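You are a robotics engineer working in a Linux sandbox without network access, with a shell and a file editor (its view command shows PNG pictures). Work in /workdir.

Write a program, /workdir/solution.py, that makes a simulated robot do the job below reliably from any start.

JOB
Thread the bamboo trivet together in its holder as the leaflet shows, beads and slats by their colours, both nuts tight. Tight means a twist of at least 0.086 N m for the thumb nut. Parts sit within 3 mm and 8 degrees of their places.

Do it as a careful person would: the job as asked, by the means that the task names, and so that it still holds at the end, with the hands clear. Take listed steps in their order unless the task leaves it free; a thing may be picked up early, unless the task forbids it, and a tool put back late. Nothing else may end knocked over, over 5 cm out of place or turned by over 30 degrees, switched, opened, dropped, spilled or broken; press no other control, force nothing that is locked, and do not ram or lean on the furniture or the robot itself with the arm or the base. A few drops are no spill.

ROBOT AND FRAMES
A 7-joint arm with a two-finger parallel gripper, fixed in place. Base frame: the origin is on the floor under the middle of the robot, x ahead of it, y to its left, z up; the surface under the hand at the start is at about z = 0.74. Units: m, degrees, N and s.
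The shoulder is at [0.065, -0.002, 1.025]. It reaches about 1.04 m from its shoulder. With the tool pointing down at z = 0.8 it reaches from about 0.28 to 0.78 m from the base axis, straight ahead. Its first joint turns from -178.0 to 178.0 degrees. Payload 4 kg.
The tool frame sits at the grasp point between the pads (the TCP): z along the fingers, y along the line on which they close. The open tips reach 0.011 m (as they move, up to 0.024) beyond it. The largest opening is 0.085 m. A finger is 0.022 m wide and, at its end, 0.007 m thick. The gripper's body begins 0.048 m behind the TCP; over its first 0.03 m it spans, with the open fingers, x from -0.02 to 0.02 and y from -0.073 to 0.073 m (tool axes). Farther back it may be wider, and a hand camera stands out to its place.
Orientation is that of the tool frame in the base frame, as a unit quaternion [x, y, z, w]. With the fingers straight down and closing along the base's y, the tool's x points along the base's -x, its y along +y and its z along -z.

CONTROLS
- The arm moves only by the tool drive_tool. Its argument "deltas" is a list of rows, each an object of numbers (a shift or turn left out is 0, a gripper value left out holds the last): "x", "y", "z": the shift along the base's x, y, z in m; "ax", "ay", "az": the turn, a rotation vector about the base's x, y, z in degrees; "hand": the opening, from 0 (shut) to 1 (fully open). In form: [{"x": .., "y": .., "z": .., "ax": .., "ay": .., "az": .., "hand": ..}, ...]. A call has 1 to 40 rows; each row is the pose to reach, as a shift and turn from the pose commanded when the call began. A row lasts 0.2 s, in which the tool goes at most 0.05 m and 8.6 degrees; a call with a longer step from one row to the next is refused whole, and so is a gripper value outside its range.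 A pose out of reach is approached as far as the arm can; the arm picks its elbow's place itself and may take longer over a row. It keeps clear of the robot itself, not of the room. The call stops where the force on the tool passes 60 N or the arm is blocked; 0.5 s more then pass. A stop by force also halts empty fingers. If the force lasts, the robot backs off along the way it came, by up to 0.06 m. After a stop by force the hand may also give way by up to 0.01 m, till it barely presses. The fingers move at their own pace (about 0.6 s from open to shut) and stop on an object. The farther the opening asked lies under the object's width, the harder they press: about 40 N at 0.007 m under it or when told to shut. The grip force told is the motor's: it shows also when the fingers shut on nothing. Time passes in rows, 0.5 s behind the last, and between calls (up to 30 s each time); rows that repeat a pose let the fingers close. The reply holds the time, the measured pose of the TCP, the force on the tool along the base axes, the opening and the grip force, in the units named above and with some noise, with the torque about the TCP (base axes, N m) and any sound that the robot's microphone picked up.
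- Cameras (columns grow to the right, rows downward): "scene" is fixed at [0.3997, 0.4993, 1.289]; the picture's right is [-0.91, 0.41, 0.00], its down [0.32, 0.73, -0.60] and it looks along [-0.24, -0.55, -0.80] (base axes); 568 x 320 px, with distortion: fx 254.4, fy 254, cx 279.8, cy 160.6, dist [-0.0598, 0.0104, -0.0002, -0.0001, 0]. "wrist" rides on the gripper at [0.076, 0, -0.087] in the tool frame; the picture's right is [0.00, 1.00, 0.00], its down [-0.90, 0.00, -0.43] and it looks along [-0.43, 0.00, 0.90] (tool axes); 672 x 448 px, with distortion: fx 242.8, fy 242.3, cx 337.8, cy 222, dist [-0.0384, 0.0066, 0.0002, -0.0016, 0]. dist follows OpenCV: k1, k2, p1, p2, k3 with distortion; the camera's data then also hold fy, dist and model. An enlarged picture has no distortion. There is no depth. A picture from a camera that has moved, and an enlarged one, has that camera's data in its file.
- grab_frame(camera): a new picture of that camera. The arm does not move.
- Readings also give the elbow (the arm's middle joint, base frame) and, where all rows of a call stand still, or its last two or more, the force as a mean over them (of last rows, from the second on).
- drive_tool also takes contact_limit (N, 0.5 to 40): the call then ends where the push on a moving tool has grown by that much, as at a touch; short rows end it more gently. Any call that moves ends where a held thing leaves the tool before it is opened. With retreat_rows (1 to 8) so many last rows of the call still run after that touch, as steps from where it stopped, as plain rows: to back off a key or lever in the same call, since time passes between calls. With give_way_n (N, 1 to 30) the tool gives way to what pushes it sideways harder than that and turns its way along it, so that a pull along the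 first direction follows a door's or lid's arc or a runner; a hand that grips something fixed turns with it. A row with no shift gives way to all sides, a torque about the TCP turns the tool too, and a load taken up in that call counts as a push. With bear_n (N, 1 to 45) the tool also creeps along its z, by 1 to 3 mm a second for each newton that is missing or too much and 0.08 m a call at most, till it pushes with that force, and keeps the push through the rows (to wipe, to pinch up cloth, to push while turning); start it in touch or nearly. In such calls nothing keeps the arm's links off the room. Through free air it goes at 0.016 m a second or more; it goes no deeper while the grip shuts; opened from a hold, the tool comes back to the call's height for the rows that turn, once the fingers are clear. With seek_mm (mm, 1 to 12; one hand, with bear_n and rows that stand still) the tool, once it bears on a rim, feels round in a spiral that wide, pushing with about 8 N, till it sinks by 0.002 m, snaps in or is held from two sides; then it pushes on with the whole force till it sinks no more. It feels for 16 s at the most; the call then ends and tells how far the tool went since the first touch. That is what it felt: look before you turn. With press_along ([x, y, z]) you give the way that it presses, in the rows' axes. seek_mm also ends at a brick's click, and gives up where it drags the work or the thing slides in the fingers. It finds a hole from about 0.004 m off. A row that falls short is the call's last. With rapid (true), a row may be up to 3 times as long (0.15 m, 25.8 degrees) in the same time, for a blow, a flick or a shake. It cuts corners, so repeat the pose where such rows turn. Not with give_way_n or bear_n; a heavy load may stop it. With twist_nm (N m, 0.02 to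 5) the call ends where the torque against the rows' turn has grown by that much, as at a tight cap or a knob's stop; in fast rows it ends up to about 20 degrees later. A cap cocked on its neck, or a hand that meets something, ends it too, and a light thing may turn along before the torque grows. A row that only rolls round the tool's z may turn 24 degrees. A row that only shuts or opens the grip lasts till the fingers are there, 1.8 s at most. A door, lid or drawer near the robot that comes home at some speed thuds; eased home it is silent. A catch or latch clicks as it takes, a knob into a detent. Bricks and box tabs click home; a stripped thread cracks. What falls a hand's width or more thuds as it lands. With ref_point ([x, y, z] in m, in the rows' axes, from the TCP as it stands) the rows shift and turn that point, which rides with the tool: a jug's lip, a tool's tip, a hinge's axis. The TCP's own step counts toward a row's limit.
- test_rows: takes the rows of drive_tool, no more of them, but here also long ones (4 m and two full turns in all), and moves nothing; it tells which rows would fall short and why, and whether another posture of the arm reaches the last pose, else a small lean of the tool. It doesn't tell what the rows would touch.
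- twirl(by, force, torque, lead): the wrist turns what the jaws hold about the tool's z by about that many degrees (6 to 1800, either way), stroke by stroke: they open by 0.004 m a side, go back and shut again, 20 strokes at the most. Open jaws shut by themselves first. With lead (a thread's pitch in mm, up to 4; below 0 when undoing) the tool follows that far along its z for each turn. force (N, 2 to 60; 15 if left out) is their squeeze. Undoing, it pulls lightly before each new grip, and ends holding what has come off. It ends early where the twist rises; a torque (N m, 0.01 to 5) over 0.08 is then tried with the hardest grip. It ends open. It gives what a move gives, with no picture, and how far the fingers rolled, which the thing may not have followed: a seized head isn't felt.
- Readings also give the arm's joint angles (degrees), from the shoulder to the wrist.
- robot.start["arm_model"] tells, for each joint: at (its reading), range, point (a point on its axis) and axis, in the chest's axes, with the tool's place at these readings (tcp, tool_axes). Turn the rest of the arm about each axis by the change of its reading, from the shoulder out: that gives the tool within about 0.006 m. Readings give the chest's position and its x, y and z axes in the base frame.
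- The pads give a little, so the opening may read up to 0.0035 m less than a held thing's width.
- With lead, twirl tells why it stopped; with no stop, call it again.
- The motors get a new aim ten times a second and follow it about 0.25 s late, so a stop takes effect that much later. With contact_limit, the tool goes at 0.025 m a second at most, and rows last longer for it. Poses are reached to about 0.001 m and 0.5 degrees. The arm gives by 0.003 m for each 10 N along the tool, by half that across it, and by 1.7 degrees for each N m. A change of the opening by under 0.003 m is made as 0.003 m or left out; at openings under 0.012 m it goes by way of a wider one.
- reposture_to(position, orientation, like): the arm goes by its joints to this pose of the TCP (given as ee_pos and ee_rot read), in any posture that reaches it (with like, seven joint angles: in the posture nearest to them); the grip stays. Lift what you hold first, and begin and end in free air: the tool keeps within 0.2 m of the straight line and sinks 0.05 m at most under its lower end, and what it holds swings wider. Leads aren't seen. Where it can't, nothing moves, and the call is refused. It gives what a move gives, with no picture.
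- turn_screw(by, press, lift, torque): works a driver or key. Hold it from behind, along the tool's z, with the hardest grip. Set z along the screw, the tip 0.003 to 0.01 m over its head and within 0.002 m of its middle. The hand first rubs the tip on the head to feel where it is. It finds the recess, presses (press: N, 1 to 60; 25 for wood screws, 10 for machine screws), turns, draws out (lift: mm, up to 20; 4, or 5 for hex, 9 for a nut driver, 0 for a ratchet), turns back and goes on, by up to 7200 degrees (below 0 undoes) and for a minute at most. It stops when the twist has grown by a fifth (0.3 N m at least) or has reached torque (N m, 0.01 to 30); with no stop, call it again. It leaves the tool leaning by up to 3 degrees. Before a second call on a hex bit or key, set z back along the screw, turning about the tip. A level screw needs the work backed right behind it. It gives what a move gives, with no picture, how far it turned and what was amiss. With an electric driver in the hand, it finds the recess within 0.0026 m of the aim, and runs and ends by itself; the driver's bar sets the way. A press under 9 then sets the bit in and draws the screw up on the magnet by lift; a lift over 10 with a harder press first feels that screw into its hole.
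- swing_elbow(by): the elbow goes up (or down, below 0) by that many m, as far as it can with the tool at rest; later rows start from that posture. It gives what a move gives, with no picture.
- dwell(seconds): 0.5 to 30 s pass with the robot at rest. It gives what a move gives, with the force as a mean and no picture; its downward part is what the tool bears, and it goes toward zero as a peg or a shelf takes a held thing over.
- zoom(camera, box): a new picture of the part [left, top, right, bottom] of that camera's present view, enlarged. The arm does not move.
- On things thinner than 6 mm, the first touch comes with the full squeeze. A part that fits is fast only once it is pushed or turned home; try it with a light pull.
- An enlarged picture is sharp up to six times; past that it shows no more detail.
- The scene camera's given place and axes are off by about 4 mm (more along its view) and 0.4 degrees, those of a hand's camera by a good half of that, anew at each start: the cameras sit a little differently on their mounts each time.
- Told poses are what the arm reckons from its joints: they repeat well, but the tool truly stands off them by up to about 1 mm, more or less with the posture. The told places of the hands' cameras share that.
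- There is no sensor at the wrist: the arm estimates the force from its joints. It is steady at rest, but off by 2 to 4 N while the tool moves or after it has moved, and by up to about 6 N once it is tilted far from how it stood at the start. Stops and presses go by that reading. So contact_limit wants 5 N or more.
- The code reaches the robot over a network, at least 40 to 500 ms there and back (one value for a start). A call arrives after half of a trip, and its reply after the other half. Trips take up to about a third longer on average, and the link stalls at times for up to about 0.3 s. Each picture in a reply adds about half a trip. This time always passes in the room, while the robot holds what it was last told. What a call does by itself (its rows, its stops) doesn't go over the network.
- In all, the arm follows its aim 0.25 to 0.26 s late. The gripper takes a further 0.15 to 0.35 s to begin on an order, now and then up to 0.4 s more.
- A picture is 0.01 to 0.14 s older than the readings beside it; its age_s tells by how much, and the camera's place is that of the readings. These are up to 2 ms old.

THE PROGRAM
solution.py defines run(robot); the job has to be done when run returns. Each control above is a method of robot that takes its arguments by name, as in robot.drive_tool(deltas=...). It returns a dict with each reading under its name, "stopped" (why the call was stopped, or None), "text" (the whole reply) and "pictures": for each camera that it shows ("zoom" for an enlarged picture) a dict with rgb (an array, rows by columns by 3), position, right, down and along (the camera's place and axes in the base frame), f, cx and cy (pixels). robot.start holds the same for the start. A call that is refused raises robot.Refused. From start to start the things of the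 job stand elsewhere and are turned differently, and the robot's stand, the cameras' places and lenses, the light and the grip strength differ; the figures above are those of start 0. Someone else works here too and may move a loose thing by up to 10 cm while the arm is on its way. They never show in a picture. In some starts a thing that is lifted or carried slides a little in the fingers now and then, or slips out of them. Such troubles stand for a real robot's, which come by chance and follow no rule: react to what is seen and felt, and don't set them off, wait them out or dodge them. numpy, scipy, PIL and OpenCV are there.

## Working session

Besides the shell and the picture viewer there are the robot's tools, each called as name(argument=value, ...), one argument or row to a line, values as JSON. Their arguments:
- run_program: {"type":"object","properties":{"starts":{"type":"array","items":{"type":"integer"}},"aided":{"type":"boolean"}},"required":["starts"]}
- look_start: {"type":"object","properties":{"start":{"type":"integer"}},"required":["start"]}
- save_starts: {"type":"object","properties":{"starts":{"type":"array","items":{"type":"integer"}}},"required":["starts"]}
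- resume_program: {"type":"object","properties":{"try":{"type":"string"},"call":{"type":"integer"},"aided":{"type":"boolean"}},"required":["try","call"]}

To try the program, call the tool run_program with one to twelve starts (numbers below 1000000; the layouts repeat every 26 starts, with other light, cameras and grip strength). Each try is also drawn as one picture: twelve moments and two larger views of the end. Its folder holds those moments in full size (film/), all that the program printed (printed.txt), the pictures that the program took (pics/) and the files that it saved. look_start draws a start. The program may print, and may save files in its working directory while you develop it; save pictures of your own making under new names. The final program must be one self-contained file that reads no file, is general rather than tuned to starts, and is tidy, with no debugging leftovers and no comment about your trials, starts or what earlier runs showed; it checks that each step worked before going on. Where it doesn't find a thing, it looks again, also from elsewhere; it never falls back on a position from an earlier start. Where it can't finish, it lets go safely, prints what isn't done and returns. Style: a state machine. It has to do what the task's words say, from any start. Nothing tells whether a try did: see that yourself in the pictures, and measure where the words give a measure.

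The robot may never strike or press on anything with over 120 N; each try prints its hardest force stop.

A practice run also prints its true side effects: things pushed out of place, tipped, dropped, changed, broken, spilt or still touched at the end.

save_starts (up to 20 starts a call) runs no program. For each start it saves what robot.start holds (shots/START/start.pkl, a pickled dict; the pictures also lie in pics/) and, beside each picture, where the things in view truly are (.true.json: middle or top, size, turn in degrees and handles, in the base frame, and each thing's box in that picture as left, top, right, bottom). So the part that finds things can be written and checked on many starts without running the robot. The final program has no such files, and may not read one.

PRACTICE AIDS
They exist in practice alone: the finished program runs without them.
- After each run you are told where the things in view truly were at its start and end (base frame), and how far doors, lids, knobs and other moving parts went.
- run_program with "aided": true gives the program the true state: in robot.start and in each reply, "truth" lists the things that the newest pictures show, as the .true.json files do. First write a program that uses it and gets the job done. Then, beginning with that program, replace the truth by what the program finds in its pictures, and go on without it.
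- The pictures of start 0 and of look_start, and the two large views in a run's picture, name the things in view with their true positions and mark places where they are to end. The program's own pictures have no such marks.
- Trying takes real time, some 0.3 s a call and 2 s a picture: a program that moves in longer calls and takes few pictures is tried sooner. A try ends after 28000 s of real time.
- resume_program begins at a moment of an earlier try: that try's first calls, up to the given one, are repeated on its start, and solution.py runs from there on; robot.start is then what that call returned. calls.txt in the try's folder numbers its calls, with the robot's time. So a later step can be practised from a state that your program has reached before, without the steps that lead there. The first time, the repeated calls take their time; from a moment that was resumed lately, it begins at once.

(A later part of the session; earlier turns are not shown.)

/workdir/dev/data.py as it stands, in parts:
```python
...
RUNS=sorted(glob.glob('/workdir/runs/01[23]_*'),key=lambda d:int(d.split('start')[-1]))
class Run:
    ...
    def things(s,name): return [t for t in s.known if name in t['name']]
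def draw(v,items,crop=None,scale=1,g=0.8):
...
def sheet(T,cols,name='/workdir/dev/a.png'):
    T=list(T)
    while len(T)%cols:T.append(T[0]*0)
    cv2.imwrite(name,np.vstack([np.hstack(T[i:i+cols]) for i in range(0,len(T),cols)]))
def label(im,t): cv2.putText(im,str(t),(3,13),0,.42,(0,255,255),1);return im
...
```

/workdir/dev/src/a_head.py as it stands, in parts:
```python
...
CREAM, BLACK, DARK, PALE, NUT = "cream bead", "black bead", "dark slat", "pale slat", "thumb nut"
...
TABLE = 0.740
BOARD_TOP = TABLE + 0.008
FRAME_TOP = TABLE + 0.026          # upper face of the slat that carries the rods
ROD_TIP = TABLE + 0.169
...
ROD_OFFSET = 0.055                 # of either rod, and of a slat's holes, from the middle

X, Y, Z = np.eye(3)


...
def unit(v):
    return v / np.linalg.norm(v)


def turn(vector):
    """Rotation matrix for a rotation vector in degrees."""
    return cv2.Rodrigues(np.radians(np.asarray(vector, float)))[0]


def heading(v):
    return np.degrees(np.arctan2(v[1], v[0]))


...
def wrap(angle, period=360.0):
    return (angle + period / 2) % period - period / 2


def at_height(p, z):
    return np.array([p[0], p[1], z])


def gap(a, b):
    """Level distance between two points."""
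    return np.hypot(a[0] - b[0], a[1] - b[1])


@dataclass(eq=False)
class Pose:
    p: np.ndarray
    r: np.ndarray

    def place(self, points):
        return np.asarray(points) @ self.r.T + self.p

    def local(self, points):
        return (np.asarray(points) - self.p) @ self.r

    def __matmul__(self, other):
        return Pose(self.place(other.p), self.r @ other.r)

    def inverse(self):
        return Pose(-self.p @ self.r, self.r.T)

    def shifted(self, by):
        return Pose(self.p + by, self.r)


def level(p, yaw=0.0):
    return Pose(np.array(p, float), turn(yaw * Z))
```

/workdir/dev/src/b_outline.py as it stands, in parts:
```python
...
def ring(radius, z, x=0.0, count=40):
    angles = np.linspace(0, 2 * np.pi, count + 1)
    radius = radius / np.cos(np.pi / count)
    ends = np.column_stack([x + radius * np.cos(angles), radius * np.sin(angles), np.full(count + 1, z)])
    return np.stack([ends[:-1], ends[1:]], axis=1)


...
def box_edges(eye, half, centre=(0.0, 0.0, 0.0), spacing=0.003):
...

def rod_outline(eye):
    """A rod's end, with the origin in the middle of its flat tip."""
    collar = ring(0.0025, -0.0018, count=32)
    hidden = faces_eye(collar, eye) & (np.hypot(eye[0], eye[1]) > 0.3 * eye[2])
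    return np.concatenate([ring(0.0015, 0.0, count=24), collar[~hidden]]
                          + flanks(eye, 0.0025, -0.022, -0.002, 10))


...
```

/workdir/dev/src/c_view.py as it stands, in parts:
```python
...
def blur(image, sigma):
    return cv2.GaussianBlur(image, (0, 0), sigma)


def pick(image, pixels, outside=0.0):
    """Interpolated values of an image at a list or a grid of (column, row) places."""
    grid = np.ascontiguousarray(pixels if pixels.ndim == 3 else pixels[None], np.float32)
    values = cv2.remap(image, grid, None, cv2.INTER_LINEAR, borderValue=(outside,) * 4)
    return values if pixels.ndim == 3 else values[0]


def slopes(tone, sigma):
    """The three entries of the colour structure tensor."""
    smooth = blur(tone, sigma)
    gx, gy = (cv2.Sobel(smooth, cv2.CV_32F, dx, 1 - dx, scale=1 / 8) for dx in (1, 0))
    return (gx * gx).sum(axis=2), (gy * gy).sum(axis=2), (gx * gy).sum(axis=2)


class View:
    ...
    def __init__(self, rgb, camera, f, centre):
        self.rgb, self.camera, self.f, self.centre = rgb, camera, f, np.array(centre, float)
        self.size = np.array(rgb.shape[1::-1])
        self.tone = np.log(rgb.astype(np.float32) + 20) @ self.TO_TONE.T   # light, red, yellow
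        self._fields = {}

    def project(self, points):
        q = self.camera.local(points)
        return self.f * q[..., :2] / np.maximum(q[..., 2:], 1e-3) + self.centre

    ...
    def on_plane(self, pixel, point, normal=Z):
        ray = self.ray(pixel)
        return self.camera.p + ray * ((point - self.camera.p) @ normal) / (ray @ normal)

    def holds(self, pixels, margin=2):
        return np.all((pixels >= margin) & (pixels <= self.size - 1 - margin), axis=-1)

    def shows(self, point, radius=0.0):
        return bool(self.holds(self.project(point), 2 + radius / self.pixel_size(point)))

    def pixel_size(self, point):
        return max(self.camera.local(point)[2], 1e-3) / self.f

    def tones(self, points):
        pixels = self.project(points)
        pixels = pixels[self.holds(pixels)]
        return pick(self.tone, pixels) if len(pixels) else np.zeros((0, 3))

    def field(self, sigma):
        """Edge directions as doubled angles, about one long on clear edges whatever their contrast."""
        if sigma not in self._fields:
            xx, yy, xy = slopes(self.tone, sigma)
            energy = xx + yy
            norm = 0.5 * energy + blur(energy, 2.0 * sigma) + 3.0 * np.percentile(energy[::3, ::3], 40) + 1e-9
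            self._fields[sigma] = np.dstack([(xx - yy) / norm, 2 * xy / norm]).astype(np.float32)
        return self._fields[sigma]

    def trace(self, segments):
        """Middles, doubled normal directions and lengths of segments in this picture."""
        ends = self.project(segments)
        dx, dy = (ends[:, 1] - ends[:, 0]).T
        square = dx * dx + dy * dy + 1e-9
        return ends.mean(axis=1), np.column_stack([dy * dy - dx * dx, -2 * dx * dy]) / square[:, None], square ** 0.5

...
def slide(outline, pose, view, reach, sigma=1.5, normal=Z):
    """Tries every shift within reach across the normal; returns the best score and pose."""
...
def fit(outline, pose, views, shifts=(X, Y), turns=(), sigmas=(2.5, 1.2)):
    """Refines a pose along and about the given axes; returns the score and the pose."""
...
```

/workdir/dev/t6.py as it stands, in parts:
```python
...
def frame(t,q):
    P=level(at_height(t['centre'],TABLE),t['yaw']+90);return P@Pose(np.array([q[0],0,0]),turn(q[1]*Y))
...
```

View /workdir/dev/a.png

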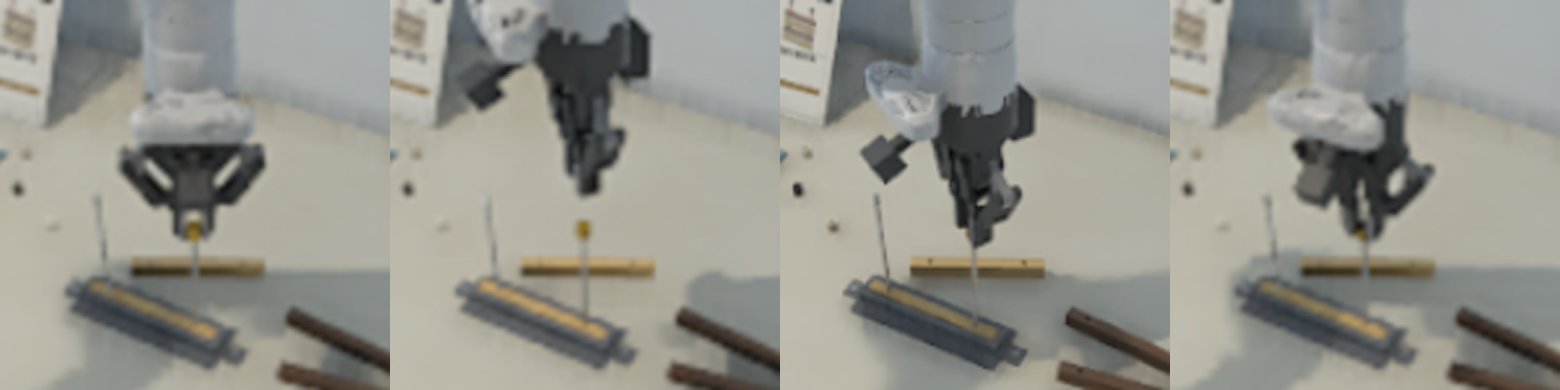

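```bash
cd /workdir/dev
python3 - <<'EOF'
s=open('src/b_outline.py').read()
s=s.replace('''def rod_outline(eye):''','''def board_outline(eye):
    return box_edges(eye, BOARD_HALF, spacing=0.006)


def frame_outline(_eye):
    return box_edges(Z, HALF[PALE] * (1, 1, 0))


def leaflet_outline(eye):
    return box_edges(eye, LEAFLET_HALF, spacing=0.01)


def rod_outline(eye):''')
s+='''OUTLINE = {CREAM: bead_outline, BLACK: bead_outline, NUT: nut_outline, DARK: slat_outline, PALE: slat_outline}


'''
open('src/b_outline.py','w').write(s)
s=open('src/a_head.py').read()
s=s.replace('''X, Y, Z = np.eye(3)
''','''BEADS, SLATS = (CREAM, BLACK), (DARK, PALE)

# Half sizes in each thing's own frame; a part's z runs along its holes, a nut's to its closed end.
HALF = {**dict.fromkeys(BEADS, np.array([0.007, 0.007, 0.007])),
        **dict.fromkeys(SLATS, np.array([0.079, 0.007, 0.010])),
        NUT: np.array([0.0075, 0.0075, 0.0065])}
BOARD_HALF = np.array([0.115, 0.055, 0.004])
HOLDER_HALF = np.array([0.116, 0.035, 0.006])
LEAFLET_HALF = np.array([0.0, 0.210, 0.152])
LEAFLET_LEAN = 29.0

# Light, red and yellow tones as against the table's.
TONES = {"table": (0.0, 0.0, 0.0), "shade": (-0.35, -0.04, -0.07), "holder": (-0.7, -0.04, -0.1),
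         "board": (-0.32, -0.21, -0.14), DARK: (-0.75, 0.18, 0.05), PALE: (-0.2, 0.18, 0.31),
         NUT: (-0.43, 0.17, 0.69)}

X, Y, Z = np.eye(3)
CORNERS = np.array(list(product((1, -1), repeat=3)))
''')
s+='''@dataclass(eq=False)
class Box:
    pose: Pose
    half: np.ndarray

    def distance(self, points):
        beyond = np.abs(self.pose.local(points)) - self.half
        return np.linalg.norm(np.maximum(beyond, 0), axis=-1) + np.minimum(beyond.max(axis=-1), 0)

    def corners(self, margin=0.0):
        return self.pose.place(CORNERS * (np.asarray(self.half) + margin))


@dataclass(eq=False)
class Part:
    kind: str
    pose: Pose
    score: float = 1.0

    @property
    def box(self):
        return Box(self.pose, HALF[self.kind])


'''
open('src/a_head.py','w').write(s)
s=open('src/c_view.py').read()
s=s.replace('''        self._fields = {}
''','''        self.tone -= np.median(self.tone[::4, ::4], axis=(0, 1))
        self._fields = {}
''')
s=s.replace('''    def field(self, sigma):''','''    def uncovered(self, boxes, margin):
        """An image that is 0 where one of the boxes shows and 1 elsewhere."""
        mask = np.ones(self.rgb.shape[:2], np.float32)
        for box in boxes:
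            hull = cv2.convexHull(np.clip(self.project(box.corners(margin)), -2e4, 2e4).astype(np.int32))
            cv2.fillConvexPoly(mask, hull, 0)
        return mask

    def field(self, sigma):''')
s+='''def search(outline, guesses, view, reach, shifts=(X, Y), turns=(), sigmas=(2.5, 1.2), keep=2, normal=Z):
    """Slides every guess over the picture and refines the best ones; returns a score and a pose."""
    rough = sorted((slide(outline, guess, view, reach, sigmas[0], normal) for guess in guesses), key=score_of)
    return max((fit(outline, pose, [view], shifts, turns, sigmas) for _, pose in rough[-keep:]), key=score_of)


def score_of(result):
    return result[0]


'''
open('src/c_view.py','w').write(s)
EOF
cat > src/d_find.py <<'EOF'
# ----------------------------------------------------------------------------- finding things

class TopView:
    """The table from above, pieced together from several pictures and sorted by colour."""

    CELL = 0.002

    def __init__(self, views, tall_things):
        x, y = np.meshgrid(np.arange(0.24, 1.04, self.CELL), np.arange(-0.84, 0.56, self.CELL))
        self.points = np.dstack([x, y, np.full_like(x, TABLE + 0.018)])
        tone, nearest = np.zeros(self.points.shape, np.float32), np.full(x.shape, np.inf)
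        for view in views:
            pixels = view.project(self.points)
            distance = np.linalg.norm(self.points - view.camera.p, axis=2)
            better = (distance < nearest) & (pick(view.uncovered(tall_things, 0.006), pixels) > 0.99)
            tone[better], nearest[better] = pick(view.tone, pixels)[better], distance[better]
        tone = blur(tone, 0.7)
        self.colours = np.argmin([np.linalg.norm((tone - t) * (0.25, 1.5, 1.0), axis=2) for t in TONES.values()], axis=0)

    def mask(self, name):
        return (self.colours == list(TONES).index(name)).astype(np.float32)

    def share(self, name, points):
        return pick(self.mask(name), (points - self.points[0, 0])[:, :2] / self.CELL).mean()

    def bars(self, name, half, count):
        """Poses of the rectangles of this half size that are filled best with a colour."""
        mask = self.mask(name)
        reach = int(np.hypot(*half[:2]) / self.CELL) + 1
        around = self.points[:2 * reach + 1, :2 * reach + 1] - self.points[reach, reach]
        yaws = np.arange(0, 180, 4)
        stamps = [np.float32(Box(level((0, 0, 0), yaw), half).distance(around) <= 0) for yaw in yaws]
        for _ in range(count):
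            peaks = [cv2.minMaxLoc(cv2.filter2D(mask, -1, stamp / stamp.sum()))[1::2] for stamp in stamps]
            (filled, (column, row)), yaw = max(zip(peaks, yaws))
            if filled < 0.45:
                return
            pose = level(self.points[row, column], yaw)
            mask[Box(pose, half).distance(self.points) < 0.006] = 0
            yield pose


def showing(views, box):
    return [view for view in views if view.holds(view.project(box.corners())).any()]


def find_leaflet(view):
    leaning = Pose(turn(LEAFLET_LEAN * Y) @ Z * LEAFLET_HALF[2], turn(LEAFLET_LEAN * Y))
    guesses = [level((x, y, TABLE), yaw) @ leaning
               for x, y, yaw in product((0.74, 0.79, 0.84), np.arange(0.05, 0.55, 0.05), range(-12, 13, 6))]
    score, pose = search(leaflet_outline, guesses, view, 0.03, turns=[Z], sigmas=(4.0, 2.0, 1.2), keep=8)
    return pose if score > 0.5 else None


def find_board(top, views):
    for guess in top.bars("board", BOARD_HALF, 1):
        guess.p[2] = TABLE + BOARD_HALF[2]
        return fit(board_outline, guess, showing(views, Box(guess, BOARD_HALF)), turns=[Z], sigmas=(6, 2.5, 1.2))[1]
    return None


def find_frame(top, views):
    """The upper face of the pale slat that is set in the holder, with x pointing left."""
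    beside = np.array(list(product(np.linspace(-0.07, 0.07, 15), (-0.022, -0.015, 0.015, 0.022), [0])))
    for guess in top.bars(PALE, HALF[PALE], 6):
        if top.share("holder", guess.place(beside)) > 0.6:
            guess = level(at_height(guess.p, FRAME_TOP), heading(guess.r[:, 0]) % 180)
            return fit(frame_outline, guess, showing(views, Box(guess, HALF[PALE])), turns=[Z], sigmas=(4, 2.5, 1.2))[1]
    return None


def find_slats(top, views, bench):
    found = []
    for kind in SLATS:
        for guess in top.bars(kind, HALF[kind], 4):
            if bench.covers(guess.p):
                seen = showing(views, Box(guess, HALF[kind]))
                score, pose = max((fit(slat_outline, bench.rest(kind, guess.p, guess.r @ turn(roll * X)), seen,
                                       turns=[Z], sigmas=(4, 2.5, 1.2)) for roll in (0, 90)), key=score_of)
                if score > 0.3:
                    found.append(Part(kind, pose, score))
    return found


def spots(view, boxes):
    """Places outside the boxes where edges of all directions meet within a bead's width."""
    size = 0.005 / view.pixel_size(view.on_plane(view.size / 2, TABLE * Z))
    xx, yy, xy = (blur(entry, size) for entry in slopes(view.tone, size / 5))
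    weaker = size * np.sqrt(np.maximum((xx + yy) / 2 - np.hypot((xx - yy) / 2, xy), 0)) * view.uncovered(boxes, 0.003)
    rows, columns = np.nonzero((weaker == ndimage.maximum_filter(weaker, int(3 * size))) & (weaker > 0.035))
    return [view.on_plane(pixel, (TABLE + 0.011) * Z) for pixel in zip(columns, rows)]


def small_kind(view, p):
    """Tells beads and nuts apart by their colour as against their surroundings."""
    own = np.median(view.tones(p + ring(0.005, 0.004).mean(axis=1)), axis=0)
    around = np.median(view.tones(p + ring(0.016, 0.0).mean(axis=1)), axis=0)
    if own[2] - around[2] > 0.38:
        return NUT
    return BLACK if own[0] - around[0] < -0.33 else CREAM


def identify(view, place, bench, reach):
    """The bead or nut, upright or lying, that fits the picture best near a place."""
    fine = max(1.0, 0.00018 / view.pixel_size(place))
    sigmas = (2 * fine, fine)
    lying = [bench.rest(CREAM, place, turn(yaw * Z) @ turn(90 * Y)) for yaw in range(0, 180, 15)]
    score, pose = max(search(bead_outline, [bench.rest(CREAM, place, np.eye(3))], view, reach, sigmas=sigmas),
                      search(nut_outline, [bench.rest(NUT, place, np.eye(3))], view, reach, sigmas=sigmas),
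                      search(bead_outline, lying, view, reach, turns=[Z], sigmas=sigmas, keep=1), key=score_of)
    if not view.shows(pose.p, 0.009):
        return None
    kind = small_kind(view, pose.p)
    score, pose = fit(OUTLINE[kind], bench.rest(kind, pose.p, pose.r), [view],
                      turns=[Z] * bool(pose.r[2, 2] < 0.5), sigmas=sigmas)
    return Part(kind, pose, score)


def find_small_parts(views, bench, boxes):
    sightings = [identify(view, place, bench, 0.008) for view in views for place in spots(view, boxes)
                 if bench.covers(place) and view.shows(place, 0.008)]
    found = []
    for part in sorted(filter(None, sightings), key=lambda part: -part.score):
        if part.score > 0.3 and all(gap(part.pose.p, other.pose.p) > 0.012 for other in found):
            found.append(part)
    return found


class Bench:
    """What is known of the table and the things on it."""

    def __init__(self):
        self.leaflet = self.board = self.frame = None
        self.parts = []
        self.stack_top = FRAME_TOP

    def covers(self, p):
        """Whether a place belongs to this workplace, which lies around the holder."""
        ahead, left = (p - self.frame.p)[:2]
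        return -0.34 < ahead and p[0] < 1.01 and -0.48 < left < 0.70

    def surface(self, p):
        on_board = self.board and Box(self.board, BOARD_HALF).distance(at_height(p, self.board.p[2])) < 0.0005
        return BOARD_TOP if on_board else TABLE

    def rest(self, kind, p, rotation):
        """The pose of a part that rests at this place, turned so."""
        return Pose(at_height(p, self.surface(p) + HALF[kind][np.argmax(np.abs(rotation[2]))]), rotation)

    def leaflet_boxes(self):
        back = unit(at_height(self.leaflet.r[:, 0], 0))
        prop = Box(level(at_height(self.leaflet.p + 0.06 * back, TABLE + 0.06), heading(back)), (0.06, 0.21, 0.06))
        return [Box(self.leaflet, LEAFLET_HALF), prop]

    def holder_boxes(self):
        def standing(p, half, top):
            return Box(Pose(at_height(p, (TABLE + top) / 2), self.frame.r), (*half[:2], (top - TABLE) / 2))

        rods = [standing(self.frame.place(side * ROD_OFFSET * X), (0.003, 0.003), ROD_TIP) for side in (1, -1)]
        return rods + [standing(self.frame.p, HOLDER_HALF, TABLE + 0.012),
                       standing(self.frame.p, (0.092, 0.020), FRAME_TOP),
                       standing(self.frame.p, HALF[PALE], self.stack_top)]


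EOF
cat > t7.py <<'EOF'
from data import *
import time
from multiprocessing import Pool
cv2.setNumThreads(1)
def one(d):
    r=Run(d);V=[r.view(n) for n in r.meta if n[0]=='s' and 't' in n];b=Bench();o=[];t0=time.time()
    b.leaflet=find_leaflet(r.view('leafw'));t1=time.time()
    if b.leaflet is None: return f'{r.n} no leaflet'
    L=r.things('leaflet');o.append(f"L{((b.leaflet.p-L[0]['centre'])[:2]*1000+(21,0)).round()}" if L else 'L?')
    top=TopView(V,b.leaflet_boxes());b.board=find_board(top,V);b.frame=find_frame(top,V)
    if b.frame is None: return f'{r.n} no frame'
    for n,p in(('board',b.board),('frame',b.frame)):
        t=r.things(n)[0];o.append(f"{n}{((p.p-t['centre'])[:2]*1000).round(1)}{wrap(heading(p.r[:,0])-t['yaw'],90):.1f}")
    fixed=b.leaflet_boxes()+b.holder_boxes();top=TopView(V,fixed)
    P=find_slats(top,V,b);t2=time.time();P+=find_small_parts(V,b,fixed+[p.box for p in P]);t3=time.time()
    o.append(f't {t1-t0:.0f} {t2-t1:.0f} {t3-t2:.0f}');used=[];sc=[];er=[]
    for t in r.known:
        if t['name'] not in HALF: continue
        m=[p for p in P if gap(p.pose.p,t['centre'])<.008]
        if not m: o.append(f"\n   MISS {t['name']} {t['centre']} {t['tilt']}");continue
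        p=m[0];used.append(p);sc.append(p.score);er.append(np.linalg.norm(p.pose.p-t['centre'])*1000)
        if p.kind!=t['name'] or (p.pose.r[2,2]<.5)!=(t['tilt']>45) or er[-1]>3.5: o.append(f"\n   BAD {t['name']} {t['centre']} {t['tilt']} -> {p.kind} {p.pose.p*1000} {p.pose.r[2,2]:.0f} {p.score:.2f}")
    o.append(f'\n   true min {np.sort(sc)[:3]} err {np.mean(er):.1f} false '+' '.join(f'{p.kind[:2]}{p.score:.2f}{(p.pose.p[:2]*1000).round()}' for p in P if p not in used and p.score>.4))
    return f'{r.n} '+' '.join(o)
with Pool(2) as p:
    for l in p.imap(one,[d for d in RUNS if len(sys.argv)<2 or d.split('start')[-1] in sys.argv[1:]]): print(l)
EOF
OMP_NUM_THREADS=1 python3 t7.py
```

```text
0 L[-3.  0.] board[-3.7  0.7]-0.2 frame[-2.7  0.2]0.5 t 1 8 6 
   BAD black bead [0.571, 0.273, 0.746] 90 -> black bead [567.23 272.9  747.  ] 0 0.67 
   BAD cream bead [0.51, 0.326, 0.747] 0 -> cream bead [505.54 326.13 747.  ] 1 0.80 
   BAD black bead [0.545, 0.23, 0.755] 0 -> black bead [541.4 230.4 755. ] 1 0.74 
   BAD thumb nut [0.503, 0.215, 0.754] 0 -> thumb nut [499.45 215.22 754.5 ] 1 0.79 
   true min [0.67 0.74 0.77] err 2.5 false bl0.64[ 694. -414.] cr0.61[ 471. -212.] cr0.59[ 834. -376.] cr0.57[ 668. -547.] bl0.53[ 690. -435.] bl0.50[850. 140.] cr0.50[694. 157.] cr0.49[801. 147.] cr0.48[ 429. -339.] bl0.47[ 526. -429.] cr0.43[987. 144.] cr0.43[932. 143.] bl0.41[ 430. -362.] cr0.41[970. 110.]
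2 L[ 1. -2.] board[-0.2  0.4]0.1 frame[-0.8 -0.8]-0.0 t 1 8 6 
   true min [0.8  0.8  0.81] err 0.8 false bl0.71[ 539. -580.] cr0.64[ 441. -416.] bl0.64[ 534. -559.] bl0.63[ 620. -654.] bl0.62[ 502. -435.] bl0.61[ 515. -487.] cr0.60[ 425. -564.] bl0.58[ 526. -529.] bl0.58[ 506. -450.] cr0.51[ 737. -318.] bl0.49[482. 104.] cr0.47[697. 105.] cr0.45[ 564. -199.] bl0.43[ 622. -632.] cr0.43[482.  10.] cr0.42[ 608. -659.] cr0.42[ 577. -381.]
3 L[1. 0.] board[0.7 0.8]0.2 frame[0.2 0.9]-0.1 t 1 7 7 
   true min [0.79 0.79 0.81] err 0.9 false bl0.68[ 641. -471.] cr0.60[ 631. -484.] cr0.59[ 606. -518.] cr0.48[ 446. -491.] cr0.46[ 633. -345.] cr0.45[ 569. -121.] cr0.45[ 647. -458.] bl0.44[ 636. -374.] cr0.43[ 418. -470.] cr0.42[697.  63.] cr0.42[ 650. -211.] cr0.41[482.  47.] cr0.41[ 335. -406.]
6 L[2. 0.] board[-0.1  0.8]-0.1 frame[0.3 0.4]-0.1 t 1 7 9 
   true min [0.69 0.73 0.73] err 0.7 false cr0.66[ 949. -490.] cr0.61[ 805. -439.] cr0.60[ 930. -483.] cr0.59[ 823. -445.] cr0.58[ 864. -460.] cr0.57[ 904. -474.] cr0.57[ 889. -469.] cr0.55[ 604. -418.] bl0.49[ 698. -621.] cr0.48[ 651. -143.] bl0.48[ 717. -472.] cr0.48[ 638. -298.] cr0.48[514. 195.] cr0.47[ 943. -502.] cr0.46[ 594. -397.] cr0.46[510. 102.] bl0.45[ 641. -312.] cr0.44[ 626. -302.]
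7 L[2. 2.] board[0.1 0.4]0.1 frame[-0.2  0.5]-0.1 t 1 7 7 
   true min [0.79 0.81 0.83] err 0.6 false bl0.71[ 696. -338.] bl0.69[ 619. -465.] cr0.67[ 898. -149.] cr0.64[ 517. -418.] cr0.57[ 689. -350.] cr0.56[ 510. -397.] cr0.54[ 653. -409.] cr0.54[ 630. -447.] cr0.54[ 469. -292.] cr0.52[ 672. -379.] cr0.52[ 886. -166.] cr0.51[ 820. -257.] cr0.49[ 644. -424.] bl0.47[ 803. -278.] cr0.46[ 523. -430.] cr0.46[ 678. -217.] cr0.45[ 678. -140.] cr0.44[ 622. -115.] cr0.42[ 621. -334.] cr0.40[862.  42.]
8 L[-0. -0.] board[-1.6 -0.8]0.0 frame[-1.8 -1.1]0.1 t 1 8 7 
   true min [0.61 0.67 0.72] err 1.8 false bl0.69[972.  92.] cr0.65[ 556. -481.] bl0.64[ 412. -269.] cr0.51[782. 105.] cr0.50[ 628. -326.] cr0.48[482.  93.] bl0.48[ 462. -418.] cr0.46[ 388. -255.] cr0.45[ 846. -389.] cr0.45[820. 102.] bl0.45[ 543. -335.] cr0.43[851. 100.] cr0.42[696. 215.] bl0.42[ 455. -396.] cr0.42[ 403. -291.] cr0.42[480. 200.] bl0.42[ 630. -357.] bl0.42[ 421. -289.] cr0.40[ 399. -277.]
11 L[2. 1.] board[ 0.1 -0.6]0.2 frame[-0.  -0.2]-0.0 t 1 7 7 
   true min [0.75 0.77 0.81] err 0.6 false cr0.62[ 824. -575.] cr0.61[ 339. -384.] bl0.58[ 649. -490.] bl0.55[ 636. -595.] cr0.53[ 813. -556.] bl0.53[ 635. -610.] cr0.52[ 359. -392.] cr0.52[ 454. -436.] bl0.51[ 594. -438.] cr0.49[ 763. -465.] cr0.47[ 752. -444.] cr0.46[371. 207.] cr0.45[838.  36.] cr0.44[535. 167.] cr0.43[986.   3.] bl0.43[ 596. -589.] cr0.43[ 620. -620.] cr0.42[534.  74.] cr0.41[ 594. -397.] cr0.41[ 641. -285.]
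12 L[4. 0.] board[ 3.3 -1.2]0.1 frame[1.7 0.3]-0.1 t 1 8 6 
   BAD black bead [0.483, 0.272, 0.755] 0 -> black bead [484.38 274.96 747.  ] 1 0.72 
   true min [0.6  0.71 0.72] err 2.6 false bl0.77[ 402. -323.] cr0.66[ 629. -472.] bl0.66[ 501. -520.] cr0.59[ 317. -212.] cr0.57[ 371. -281.] cr0.56[ 334. -233.] bl0.53[ 553. -536.] cr0.50[ 392. -254.] cr0.50[ 357. -287.] cr0.49[584. 120.] cr0.49[ 366. -298.] cr0.48[519. 147.] cr0.46[ 303. -206.] cr0.45[ 390. -283.] cr0.44[ 499. -377.] cr0.44[ 516. -499.] cr0.43[624. 206.] cr0.43[ 480. -360.] cr0.43[ 532. -375.] cr0.43[856.  28.] cr0.42[ 418. -245.] cr0.42[ 629. -490.] cr0.41[ 634. -350.] cr0.41[977.   1.] cr0.41[431. 184.] cr0.40[545. 137.] bl0.40[ 499. -502.] cr0.40[ 468. -376.]
13 L? board[ 0.9 -0.8]-0.3 frame[ 1.1 -0.9]-0.6 t 1 8 7 
   BAD black bead [0.639, 0.213, 0.755] 0 -> black bead [643.29 213.89 747.  ] 1 0.79 
   true min [0.73 0.77 0.78] err 2.0 false cr0.69[ 470. -419.] cr0.67[ 798. -215.] cr0.58[ 786. -232.] bl0.56[ 622. -414.] cr0.55[ 720. -323.] cr0.52[939. 197.] cr0.45[487. 177.] bl0.45[ 581. -455.] cr0.43[976. 163.] cr0.42[ 489. -406.] cr0.42[763. 198.] cr0.40[ 458. -271.]
14 L? board[ 2.6 -0.8]-0.2 frame[1.7 0.8]-0.7 t 1 8 7 
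   true min [0.62 0.64 0.73] err 2.0 false bl0.72[ 756. -185.] cr0.65[ 468. -100.] cr0.59[703. -99.] bl0.58[ 637. -238.] cr0.53[ 465. -127.] bl0.51[ 475. -352.] cr0.50[533. 207.] cr0.49[961. 191.] bl0.49[ 764. -213.] cr0.48[533. 299.] bl0.47[ 618. -401.] cr0.47[ 631. -209.] cr0.46[ 643. -221.] cr0.46[ 744. -194.] cr0.46[ 611. -377.] cr0.45[ 694. -118.] cr0.43[ 377. -204.] cr0.42[ 648. -246.] bl0.42[ 598. -235.] cr0.42[747. 206.] cr0.41[ 640. -105.] cr0.41[ 484. -108.] cr0.41[ 496. -358.] cr0.40[ 380. -257.]
16 L? board[ 0.3 -0.2]-0.0 frame[0.4 0.3]0.1 t 1 7 7 
   true min [0.67 0.82 0.82] err 0.9 false cr0.65[ 644. -375.] cr0.65[ 520. -176.] cr0.55[ 511. -150.] cr0.53[ 650. -387.] cr0.51[ 718. -511.] bl0.51[ 553. -420.] cr0.50[472. -44.] cr0.50[ 704. -486.] cr0.50[532. 207.] cr0.50[532. 300.] cr0.46[748. 206.] cr0.44[ 377. -204.] cr0.43[ 632. -382.] bl0.43[598. -16.] bl0.42[ 540. -392.] cr0.42[ 399. -266.] bl0.40[ 602. -444.]
17 L[ 4. -1.] board[ 1.1 -2. ]-0.2 frame[-1.2 -2. ]0.2 t 1 8 7 
   BAD cream bead [0.769, 0.172, 0.746] 90 -> cream bead [771.16 169.12 747.  ] 0 0.76 
   BAD cream bead [0.79, -0.005, 0.747] 0 -> cream bead [791.77  -8.4  747.  ] 1 0.81 
   true min [0.64 0.76 0.81] err 2.3 false cr0.65[ 298. -439.] cr0.61[ 436. -385.] cr0.57[ 310. -435.] cr0.54[ 416. -393.] bl0.53[ 635. -524.] cr0.52[ 639. -210.] cr0.51[532. 200.] cr0.50[837.  85.] cr0.49[ 638. -358.] bl0.49[ 546. -499.] cr0.48[833.  99.] cr0.45[532. 107.] cr0.45[870.  81.] cr0.43[ 627. -373.] cr0.43[ 766. -418.] bl0.40[ 649. -380.]
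18 L[2. 2.] board[1.1 1.3]0.1 frame[0.  3.2]0.1 t 1 8 6 
   true min [0.47 0.74 0.76] err 2.2 false bl0.69[974.  89.] bl0.67[ 694. -268.] bl0.64[ 649. -409.] cr0.62[ 656. -389.] bl0.56[ 690. -281.] cr0.51[ 389. -251.] bl0.50[ 510. -492.] cr0.50[852. 100.] cr0.50[617.  99.] cr0.48[818. 103.] cr0.47[ 434. -492.] cr0.46[776. 107.] cr0.45[414. 167.] cr0.44[ 416. -243.] cr0.44[650. 186.] cr0.43[ 678. -270.] cr0.43[520. 154.] cr0.41[772. 121.] bl0.40[ 517. -480.]
20 L[3. 1.] board[ 0.5 -1. ]0.6 frame[ 0.4 -0.3]0.1 t 1 8 8 
   true min [0.78 0.8  0.83] err 1.3 false cr0.65[ 766. -149.] cr0.64[ 401. -205.] bl0.59[ 564. -375.] cr0.58[ 777. -175.] bl0.52[ 628. -507.] cr0.50[913. 151.] cr0.48[516. 187.] bl0.47[ 739. -435.] bl0.47[891. 154.] cr0.47[730. 185.] bl0.46[ 708. -372.] cr0.46[ 413. -213.] bl0.45[ 752. -461.] bl0.45[ 618. -487.] bl0.44[ 689. -333.] cr0.43[828. 165.] cr0.43[1005.  161.] cr0.41[619. 185.]
23 L[1. 0.] board[-1.2  0.9]0.0 frame[-0.5  0.9]-0.1 t 1 8 8 
   true min [0.73 0.77 0.78] err 1.2 false bl0.69[ 722. -308.] bl0.68[ 634. -427.] bl0.63[965.  83.] bl0.62[984.  81.] cr0.60[ 335. -278.] cr0.54[ 709. -325.] bl0.53[ 434. -402.] cr0.53[ 647. -410.] cr0.53[ 678. -367.] cr0.52[ 419. -383.] cr0.52[ 629. -148.] cr0.51[ 669. -380.] bl0.51[945.  84.] cr0.49[531. 158.] cr0.49[ 654. -147.] cr0.47[ 349. -295.] cr0.44[745. 157.] cr0.44[ 710. -300.] cr0.44[559. 158.] cr0.44[834.  94.] bl0.43[ 605. -463.] cr0.43[ 731. -135.] cr0.41[ 640. -396.] cr0.41[ 623. -419.] cr0.40[806.  96.]
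24 L[1. 2.] board[0.2 0.4]0.1 frame[-0.3  0.4]-0.2 t 1 8 6 
   true min [0.69 0.73 0.75] err 0.5 false cr0.66[ 540. -613.] cr0.65[ 489. -474.] bl0.60[ 505. -435.] cr0.60[ 497. -495.] cr0.58[ 725. -369.] cr0.55[ 504. -516.] cr0.52[ 518. -553.] cr0.50[ 640. -208.] bl0.49[ 639. -503.] cr0.49[ 629. -220.] cr0.48[ 726. -382.] cr0.47[642. 176.] cr0.45[ 630. -354.] bl0.44[ 593. -334.] cr0.42[ 533. -595.] cr0.41[454.  81.]
```

```bash
cd /workdir/dev; cat > ed.py <<'EOF'
import re
def sub(f,a,b):
    p='/workdir/dev/src/'+f;s=open(p).read();assert s.count(a)==1,(f,s.count(a),a[:60]);open(p,'w').write(s.replace(a,b))
def setdef(f,name,new):
    """replace a top-level def/class or a method (new carries its own indentation)"""
    p='/workdir/dev/src/'+f;s=open(p).read();m=list(re.finditer(r'^( *)(def|class) '+name+r'\b',s,re.M));assert len(m)==1,(name,len(m));m=m[0]
    n=len(m[1]);e=re.compile(r'\n+(?=^ {0,%d}[^ \n)])|\n*\Z'%n,re.M).search(s,m.end())
    if new: s=s[:m.start()]+new.strip('\n')+s[e.start():]
    else: s=s[:m.start()].rstrip('\n')+s[e.start():]
    open(p,'w').write(s)
EOF
python3 - <<'EOF'
from ed import *
setdef('c_view.py','match','''
def closure(outline, pose, view, sigma=1.2):
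    """How well the weaker half of the outline lies on edges: about 1 if wholly, 0 if not at all."""
    middles, directions, lengths = view.trace(pose.place(outline(pose.local(view.camera.p))))
    agreement = np.minimum(np.sum(pick(view.field(sigma), middles) * directions, axis=1), 1)
    sectors = (np.arctan2(*(middles - view.project(pose.p)).T) // (np.pi / 4) % 8).astype(int)
    return np.sort(np.bincount(sectors, lengths * agreement, 8) / (np.bincount(sectors, lengths, 8) + 1e-9))[:4].mean()
''')
sub('c_view.py','''    def tones(self''','''    def blurs(self, point):
        """A coarse and a fine smoothing, in pixels, that suit edges at this point."""
        fine = max(1.0, 0.00018 / self.pixel_size(point))
        return 2 * fine, fine

    def tones(self''')
setdef('d_find.py','spots','''
def spots(view, boxes):
    """Places outside the boxes where edges of all directions meet within a bead's width."""
    size = 0.005 / view.pixel_size(view.on_plane(view.size / 2, TABLE * Z))
    xx, yy, xy = (blur(entry, size) for entry in slopes(view.tone, size / 5))
    weaker = size * np.sqrt(np.maximum((xx + yy) / 2 - np.hypot((xx - yy) / 2, xy), 0))
    peaks = (weaker == ndimage.maximum_filter(weaker, int(2 * size))) & (weaker > 0.035)
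    rows, columns = np.nonzero(peaks * view.uncovered(boxes, 0.003))
    return [view.on_plane(pixel, (TABLE + 0.011) * Z) for pixel in zip(columns, rows)]
''')
setdef('d_find.py','identify','''
def identify(view, place, bench):
    """The bead or nut, upright or lying, that fits the picture best near a place."""
    sigmas = view.blurs(place)

    def postures(kind, pixel, reach):
        for surface in bench.surfaces(place):
            p = view.on_plane(pixel, (surface + HALF[kind][2]) * Z)
            lying = [Pose(p, turn(yaw * Z) @ turn(90 * Y)) for yaw in range(0, 180, 10)]
            for guesses, turns in (([level(p)], []), (lying, [Z])):
                pose = search(OUTLINE[kind], guesses, view, reach, turns=turns, sigmas=sigmas)[1]
                yield closure(OUTLINE[kind], pose, view, sigmas[1]), pose

    kind = small_kind(view, place)
    score, pose = max(postures(kind, view.project(place), 0.008), key=score_of)
    return Part(small_kind(view, pose.p), pose, score) if view.shows(pose.p, 0.009) else None
''')
sub('d_find.py','''        if part.score > 0.3 and all(gap(part.pose.p, other.pose.p) > 0.012 for other in found):''','''        if part.score > 0.2 and all(box.distance(part.pose.p) > 0.004 for box in boxes + [f.box for f in found]):''')
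setdef('d_find.py','surface','''
    def surfaces(self, p):
        """The heights on which a thing at about this place may rest."""
        outside = Box(self.board, BOARD_HALF + Z).distance(p)
        return [TABLE] * bool(outside > -0.006) + [BOARD_TOP] * bool(outside < 0.010)
''')
sub('d_find.py','self.surface(p) +','self.surfaces(p)[0] +')
EOF
sed -i 's/p.score>.4/p.score>.2/' t7.py; OMP_NUM_THREADS=1 python3 t7.py | grep -v '^[0-9]* L' | cut -c1-200
```

```text
multiprocessing.pool.RemoteTraceback: 
"""
Traceback (most recent call last):
  File "/workdir/dev/t7.py", line 15, in one
    P=find_slats(top,V,b);t2=time.time();P+=find_small_parts(V,b,fixed+[p.box for p in P]);t3=time.time()
                                            ~~~~~~~~~~~~~~~~^^^^^^^^^^^^^^^^^^^^^^^^^^^^^^
  File "/tmp/sol_lib.py", line 506, in find_small_parts
    sightings = [identify(view, place, bench, 0.008) for view in views for place in spots(view, boxes)
                 ~~~~~~~~^^^^^^^^^^^^^^^^^^^^^^^^^^^
TypeError: identify() takes 3 positional arguments but 4 were given
"""

The above exception was the direct cause of the following exception:

Traceback (most recent call last):
  File "/workdir/dev/t7.py", line 26, in <module>
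    for l in p.imap(one,[d for d in RUNS if len(sys.argv)<2 or d.split('start')[-1] in sys.argv[1:]]): print(l)
             ~~~~~~^^^^^^^^^^^^^^^^^^^^^^^^^^^^^^^^^^^^^^^^^^^^^^^^^^^^^^^^^^^^^^^^^^^^^^^^^^^^^^^^^^
TypeError: identify() takes 3 positional arguments but 4 were given
```

```bash
cd /workdir/dev; python3 - <<'EOF'
from ed import *
setdef('d_find.py','identify','''
def identify(view, place, bench):
    """The bead or nut, upright or lying, that fits the picture best near a place."""
    sigmas = view.blurs(place)

    def postures(kind):
        for surface in bench.surfaces(place):
            p = view.on_plane(view.project(place), (surface + HALF[kind][2]) * Z)
            lying = [Pose(at_height(p, surface + HALF[kind][0]), turn(yaw * Z) @ turn(90 * Y))
                     for yaw in range(0, 180, 10)]
            for guesses, turns in (([level(p)], []), (lying, [Z])):
                pose = search(OUTLINE[kind], guesses, view, 0.008, turns=turns, sigmas=sigmas)[1]
                yield closure(OUTLINE[kind], pose, view, sigmas[1]), pose

    score, best = max(postures(CREAM), key=score_of)
    if not view.shows(best.p, 0.009):
        return None
    kind = small_kind(view, best.p)
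    if kind == NUT:
        score, best = max(postures(NUT), key=score_of)
    return Part(kind, best, score)
''')
sub('d_find.py','identify(view, place, bench, 0.008)','identify(view, place, bench)')
EOF
sed -i 's/^    fixed=b.leaflet/    pickle.dump([(q.p,q.r) for q in(b.leaflet,b.board,b.frame)],open(d+"\/bench.pkl","wb"));fixed=b.leaflet/' t7.py
OMP_NUM_THREADS=1 python3 t7.py | sed 's/ L.* t / /' | tr -d '\n' | sed 's/\]\([0-9]\)/]\n\1/g; s/false \([0-9]\)/false\n\1/g' | cut -c1-330
cat > t8.py <<'EOF'
from data import *
from multiprocessing import Pool
cv2.setNumThreads(1)
def one(d):
    r=Run(d);b=Bench();b.leaflet,b.board,b.frame=[Pose(*q) for q in pickle.load(open(d+'/bench.pkl','rb'))];o=[];T=[]
    for n in r.meta:
        if n[0] in'AB':
            t=r.meta[n]['part'];v=r.view(n);P=find_small_parts([v],b,b.leaflet_boxes()+b.holder_boxes())
            m=[p for p in P if gap(p.pose.p,t['centre'])<.01]
            fp=[p for p in P if all(gap(p.pose.p,k['centre'])>.01 for k in r.known+r.meta[n]['truth'])]
            bad=not m or m[0].kind!=t['name'] or (m[0].pose.r[2,2]<.5)!=(t['tilt']>45) or np.linalg.norm(m[0].pose.p-t['centre'])>.003
            o.append(f"{n}{t['name'][0]}{'L'*(t['tilt']>45)}:{m[0].score if m else 0:.2f}{'!'*int(bad)}"+''.join(f'(fp{p.score:.2f})' for p in fp))
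            if bad or m[0].score<.5 or t['tilt']>45 and 'nut' in t['name']: T.append(label(cv2.resize(draw(v,[(lambda e:ring(.0001,0),level(t['centre']))]+[(OUTLINE[p.kind],p.pose) for p in P],(220,220)),(200,200)),f'{r.n}{o[-1]}'))
    return f'{r.n} '+' '.join(o),T
TT=[]
with Pool(2) as p:
    for l,T in p.imap(one,RUNS): print(l);TT+=T
sheet(TT,8)
EOF
echo; OMP_NUM_THREADS=1 python3 t8.py
```

```text
0 1 7 5    BAD black bead [0.571, 0.273, 0.746] 90 -> black bead [567.24 272.9  747.  ] 0 0.53    BAD cream bead [0.51, 0.326, 0.747] 0 -> cream bead [505.54 326.11 747.  ] 1 0.68    BAD black bead [0.545, 0.23, 0.755] 0 -> black bead [541.4 230.4 755. ] 1 0.61    BAD thumb nut [0.503, 0.215, 0.754] 0 -> thumb nut [499.46 215.21
2 1 7 4    true min [0.61 0.7  0.71] err 0.7 false cr0.25[499.  31.] cr0.21[543.  81.] cr0.20[ 369. -282.]
3 1 7 5    true min [0.73 0.73 0.74] err 0.9 false
6 1 7 7    BAD black bead [0.601, 0.199, 0.755] 0 -> black bead [603.28 200.76 747.  ] 1 0.60    true min [0.54 0.59 0.6 ] err 1.3 false
7 1 7 4    true min [0.65 0.66 0.69] err 0.6 false
8 1 7 5    true min [0.57 0.59 0.64] err 1.8 false cr0.35[ 388. -255.] bl0.30[972.  92.] cr0.25[382. 217.] cr0.23[678. 130.] cr0.23[679. 177.] cr0.22[370. 196.]
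11 1 7 5    BAD black bead [0.641, 0.189, 0.746] 90 -> black bead [641.94 187.95 755.  ] 0 0.66    true min [0.57 0.66 0.74] err 1.1 false cr0.35[371. 207.] cr0.31[732.  93.] cr0.24[554.  95.] cr0.22[640. 143.] cr0.22[ 421. -258.] cr0.20[643.  95.] cr0.20[596. 143.]
12 1 7 5    BAD black bead [0.453, 0.178, 0.755] 0 -> black bead [458.49 176.1  755.  ] 1 0.31    BAD thumb nut [0.414, 0.313, 0.747] 90 -> thumb nut [417.37 310.02 754.5 ] 1 0.54    true min [0.31 0.54 0.56] err 2.8 false cr0.36[ 391. -254.] cr0.28[577. 147.] cr0.27[ 418. -245.] cr0.25[516. 226.] cr0.24[596. 192.]
13 1 7 5    BAD black bead [0.639, 0.213, 0.755] 0 -> black bead [643.3 213.9 747. ] 1 0.66    BAD black bead [0.537, 0.263, 0.755] 0 -> black bead [538.3  264.31 747.  ] 1 0.66    true min [0.61 0.66 0.66] err 2.6 false cr0.34[388. 185.] cr0.26[ 380. -249.] cr0.21[575. 212.]
14 1 7 4    true min [0.62 0.64 0.65] err 2.0 false cr0.27[ 377. -204.] cr0.23[551. 228.] cr0.23[687. 227.] cr0.23[551. 278.] cr0.22[730. 276.] cr0.22[730. 228.] cr0.21[ 380. -256.] cr0.21[594. 279.]
16 1 7 4    true min [0.5  0.65 0.67] err 0.9 false cr0.30[549. 277.] cr0.30[730. 228.] cr0.27[ 399. -266.] cr0.25[ 377. -204.] cr0.24[415. 180.] cr0.22[730. 277.] cr0.22[ 416. -239.] cr0.21[637. 228.] cr0.21[593. 227.] cr0.21[ 379. -256.] cr0.21[ 357. -228.]
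17 1 7 5    BAD cream bead [0.769, 0.172, 0.746] 90 -> cream bead [771.15 169.13 747.  ] 0 0.66    BAD cream bead [0.79, -0.005, 0.747] 0 -> cream bead [791.78  -8.4  747.  ] 1 0.59    true min [0.47 0.59 0.65] err 2.5 false cr0.25[687. 128.] cr0.22[729. 176.] cr0.21[686. 176.] cr0.21[549. 177.] cr0.21[593. 177.] cr0.21[549. 128
18 1 7 4    true min [0.34 0.59 0.62] err 2.2 false cr0.42[ 389. -251.] cr0.31[521. 154.] cr0.31[ 416. -243.] cr0.31[382. 220.] cr0.28[478. 168.] cr0.26[370. 200.] cr0.23[537. 200.] cr0.23[563. 140.] bl0.22[975.  89.] cr0.20[579. 186.]
20 1 7 5    true min [0.63 0.71 0.71] err 1.2 false
23 1 7 5    BAD thumb nut [0.526, 0.254, 0.754] 0 -> thumb nut [525.79 256.36 746.5 ] 1 0.69    true min [0.65 0.69 0.69] err 1.7 false bl0.23[984.  81.] cr0.21[684. 179.]
24 1 7 4    BAD thumb nut [0.467, 0.049, 0.754] 0 -> thumb nut [467.37  47.24 746.5 ] 1 0.67    BAD thumb nut [0.499, -0.005, 0.754] 0 -> thumb nut [499.7   -6.78 746.5 ] 1 0.78    true min [0.58 0.63 0.65] err 1.5 false 

0 A0tL:0.76 B0tL:0.80 A1cL:0.53! B1cL:0.80 A2bL:0.46 B2bL:0.70 A3c:0.72 B3c:0.61 A4b:0.67 B4b:0.71 A5t:0.77 B5t:0.73
2 A0c:0.82 B0c:0.89 A1b:0.72 B1b:0.78 A2t:0.73 B2t:0.93
3 A0cL:0.66 B0cL:0.81 A1c:0.80 B1c:0.91 A2b:0.71 B2b:0.74
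6 A0c:0.74 B0c:0.86 A1b:0.60 B1b:0.73
7 A0c:0.60 B0c:0.83 A1b:0.65 B1b:0.72 A2t:0.73 B2t:0.95
8 A0tL:0.76 B0tL:0.88 A1c:0.67 B1c:0.84 A2b:0.67 B2b:0.82
11 A0bL:0.51! B0bL:0.83 A1c:0.82 B1c:0.87 A2b:0.71 B2b:0.76 A3t:0.74 B3t:0.90
12 A0tL:0.74 B0tL:0.85 A1c:0.81 B1c:0.92 A2b:0.64 B2b:0.84
13 A0c:0.57 B0c:0.85 A1b:0.69 B1b:0.72 A2t:0.71 B2t:0.88
14 A0cL:0.58 B0cL:0.81 A1c:0.60 B1c:0.82 A2b:0.60 B2b:0.77
16 A0c:0.82 B0c:0.95 A1b:0.67 B1b:0.76 A2t:0.72 B2t:0.90
17 A0cL:0.63 B0cL:0.76 A1c:0.77 B1c:0.89 A2b:0.67 B2b:0.75 A3t:0.70 B3t:0.94
18 A0c:0.58 B0c:0.86 A1b:0.75 B1b:0.00! A2t:0.70 B2t:0.25!
20 A0tL:0.71 B0tL:0.85 A1c:0.54 B1c:0.85 A2b:0.64 B2b:0.85
23 A0c:0.74 B0c:0.72 A1b:0.68 B1b:0.76 A2t:0.70 B2t:0.87
24 A0c:0.68 B0c:0.00! A1b:0.70 B1b:0.75 A2t:0.77 B2t:0.75
```

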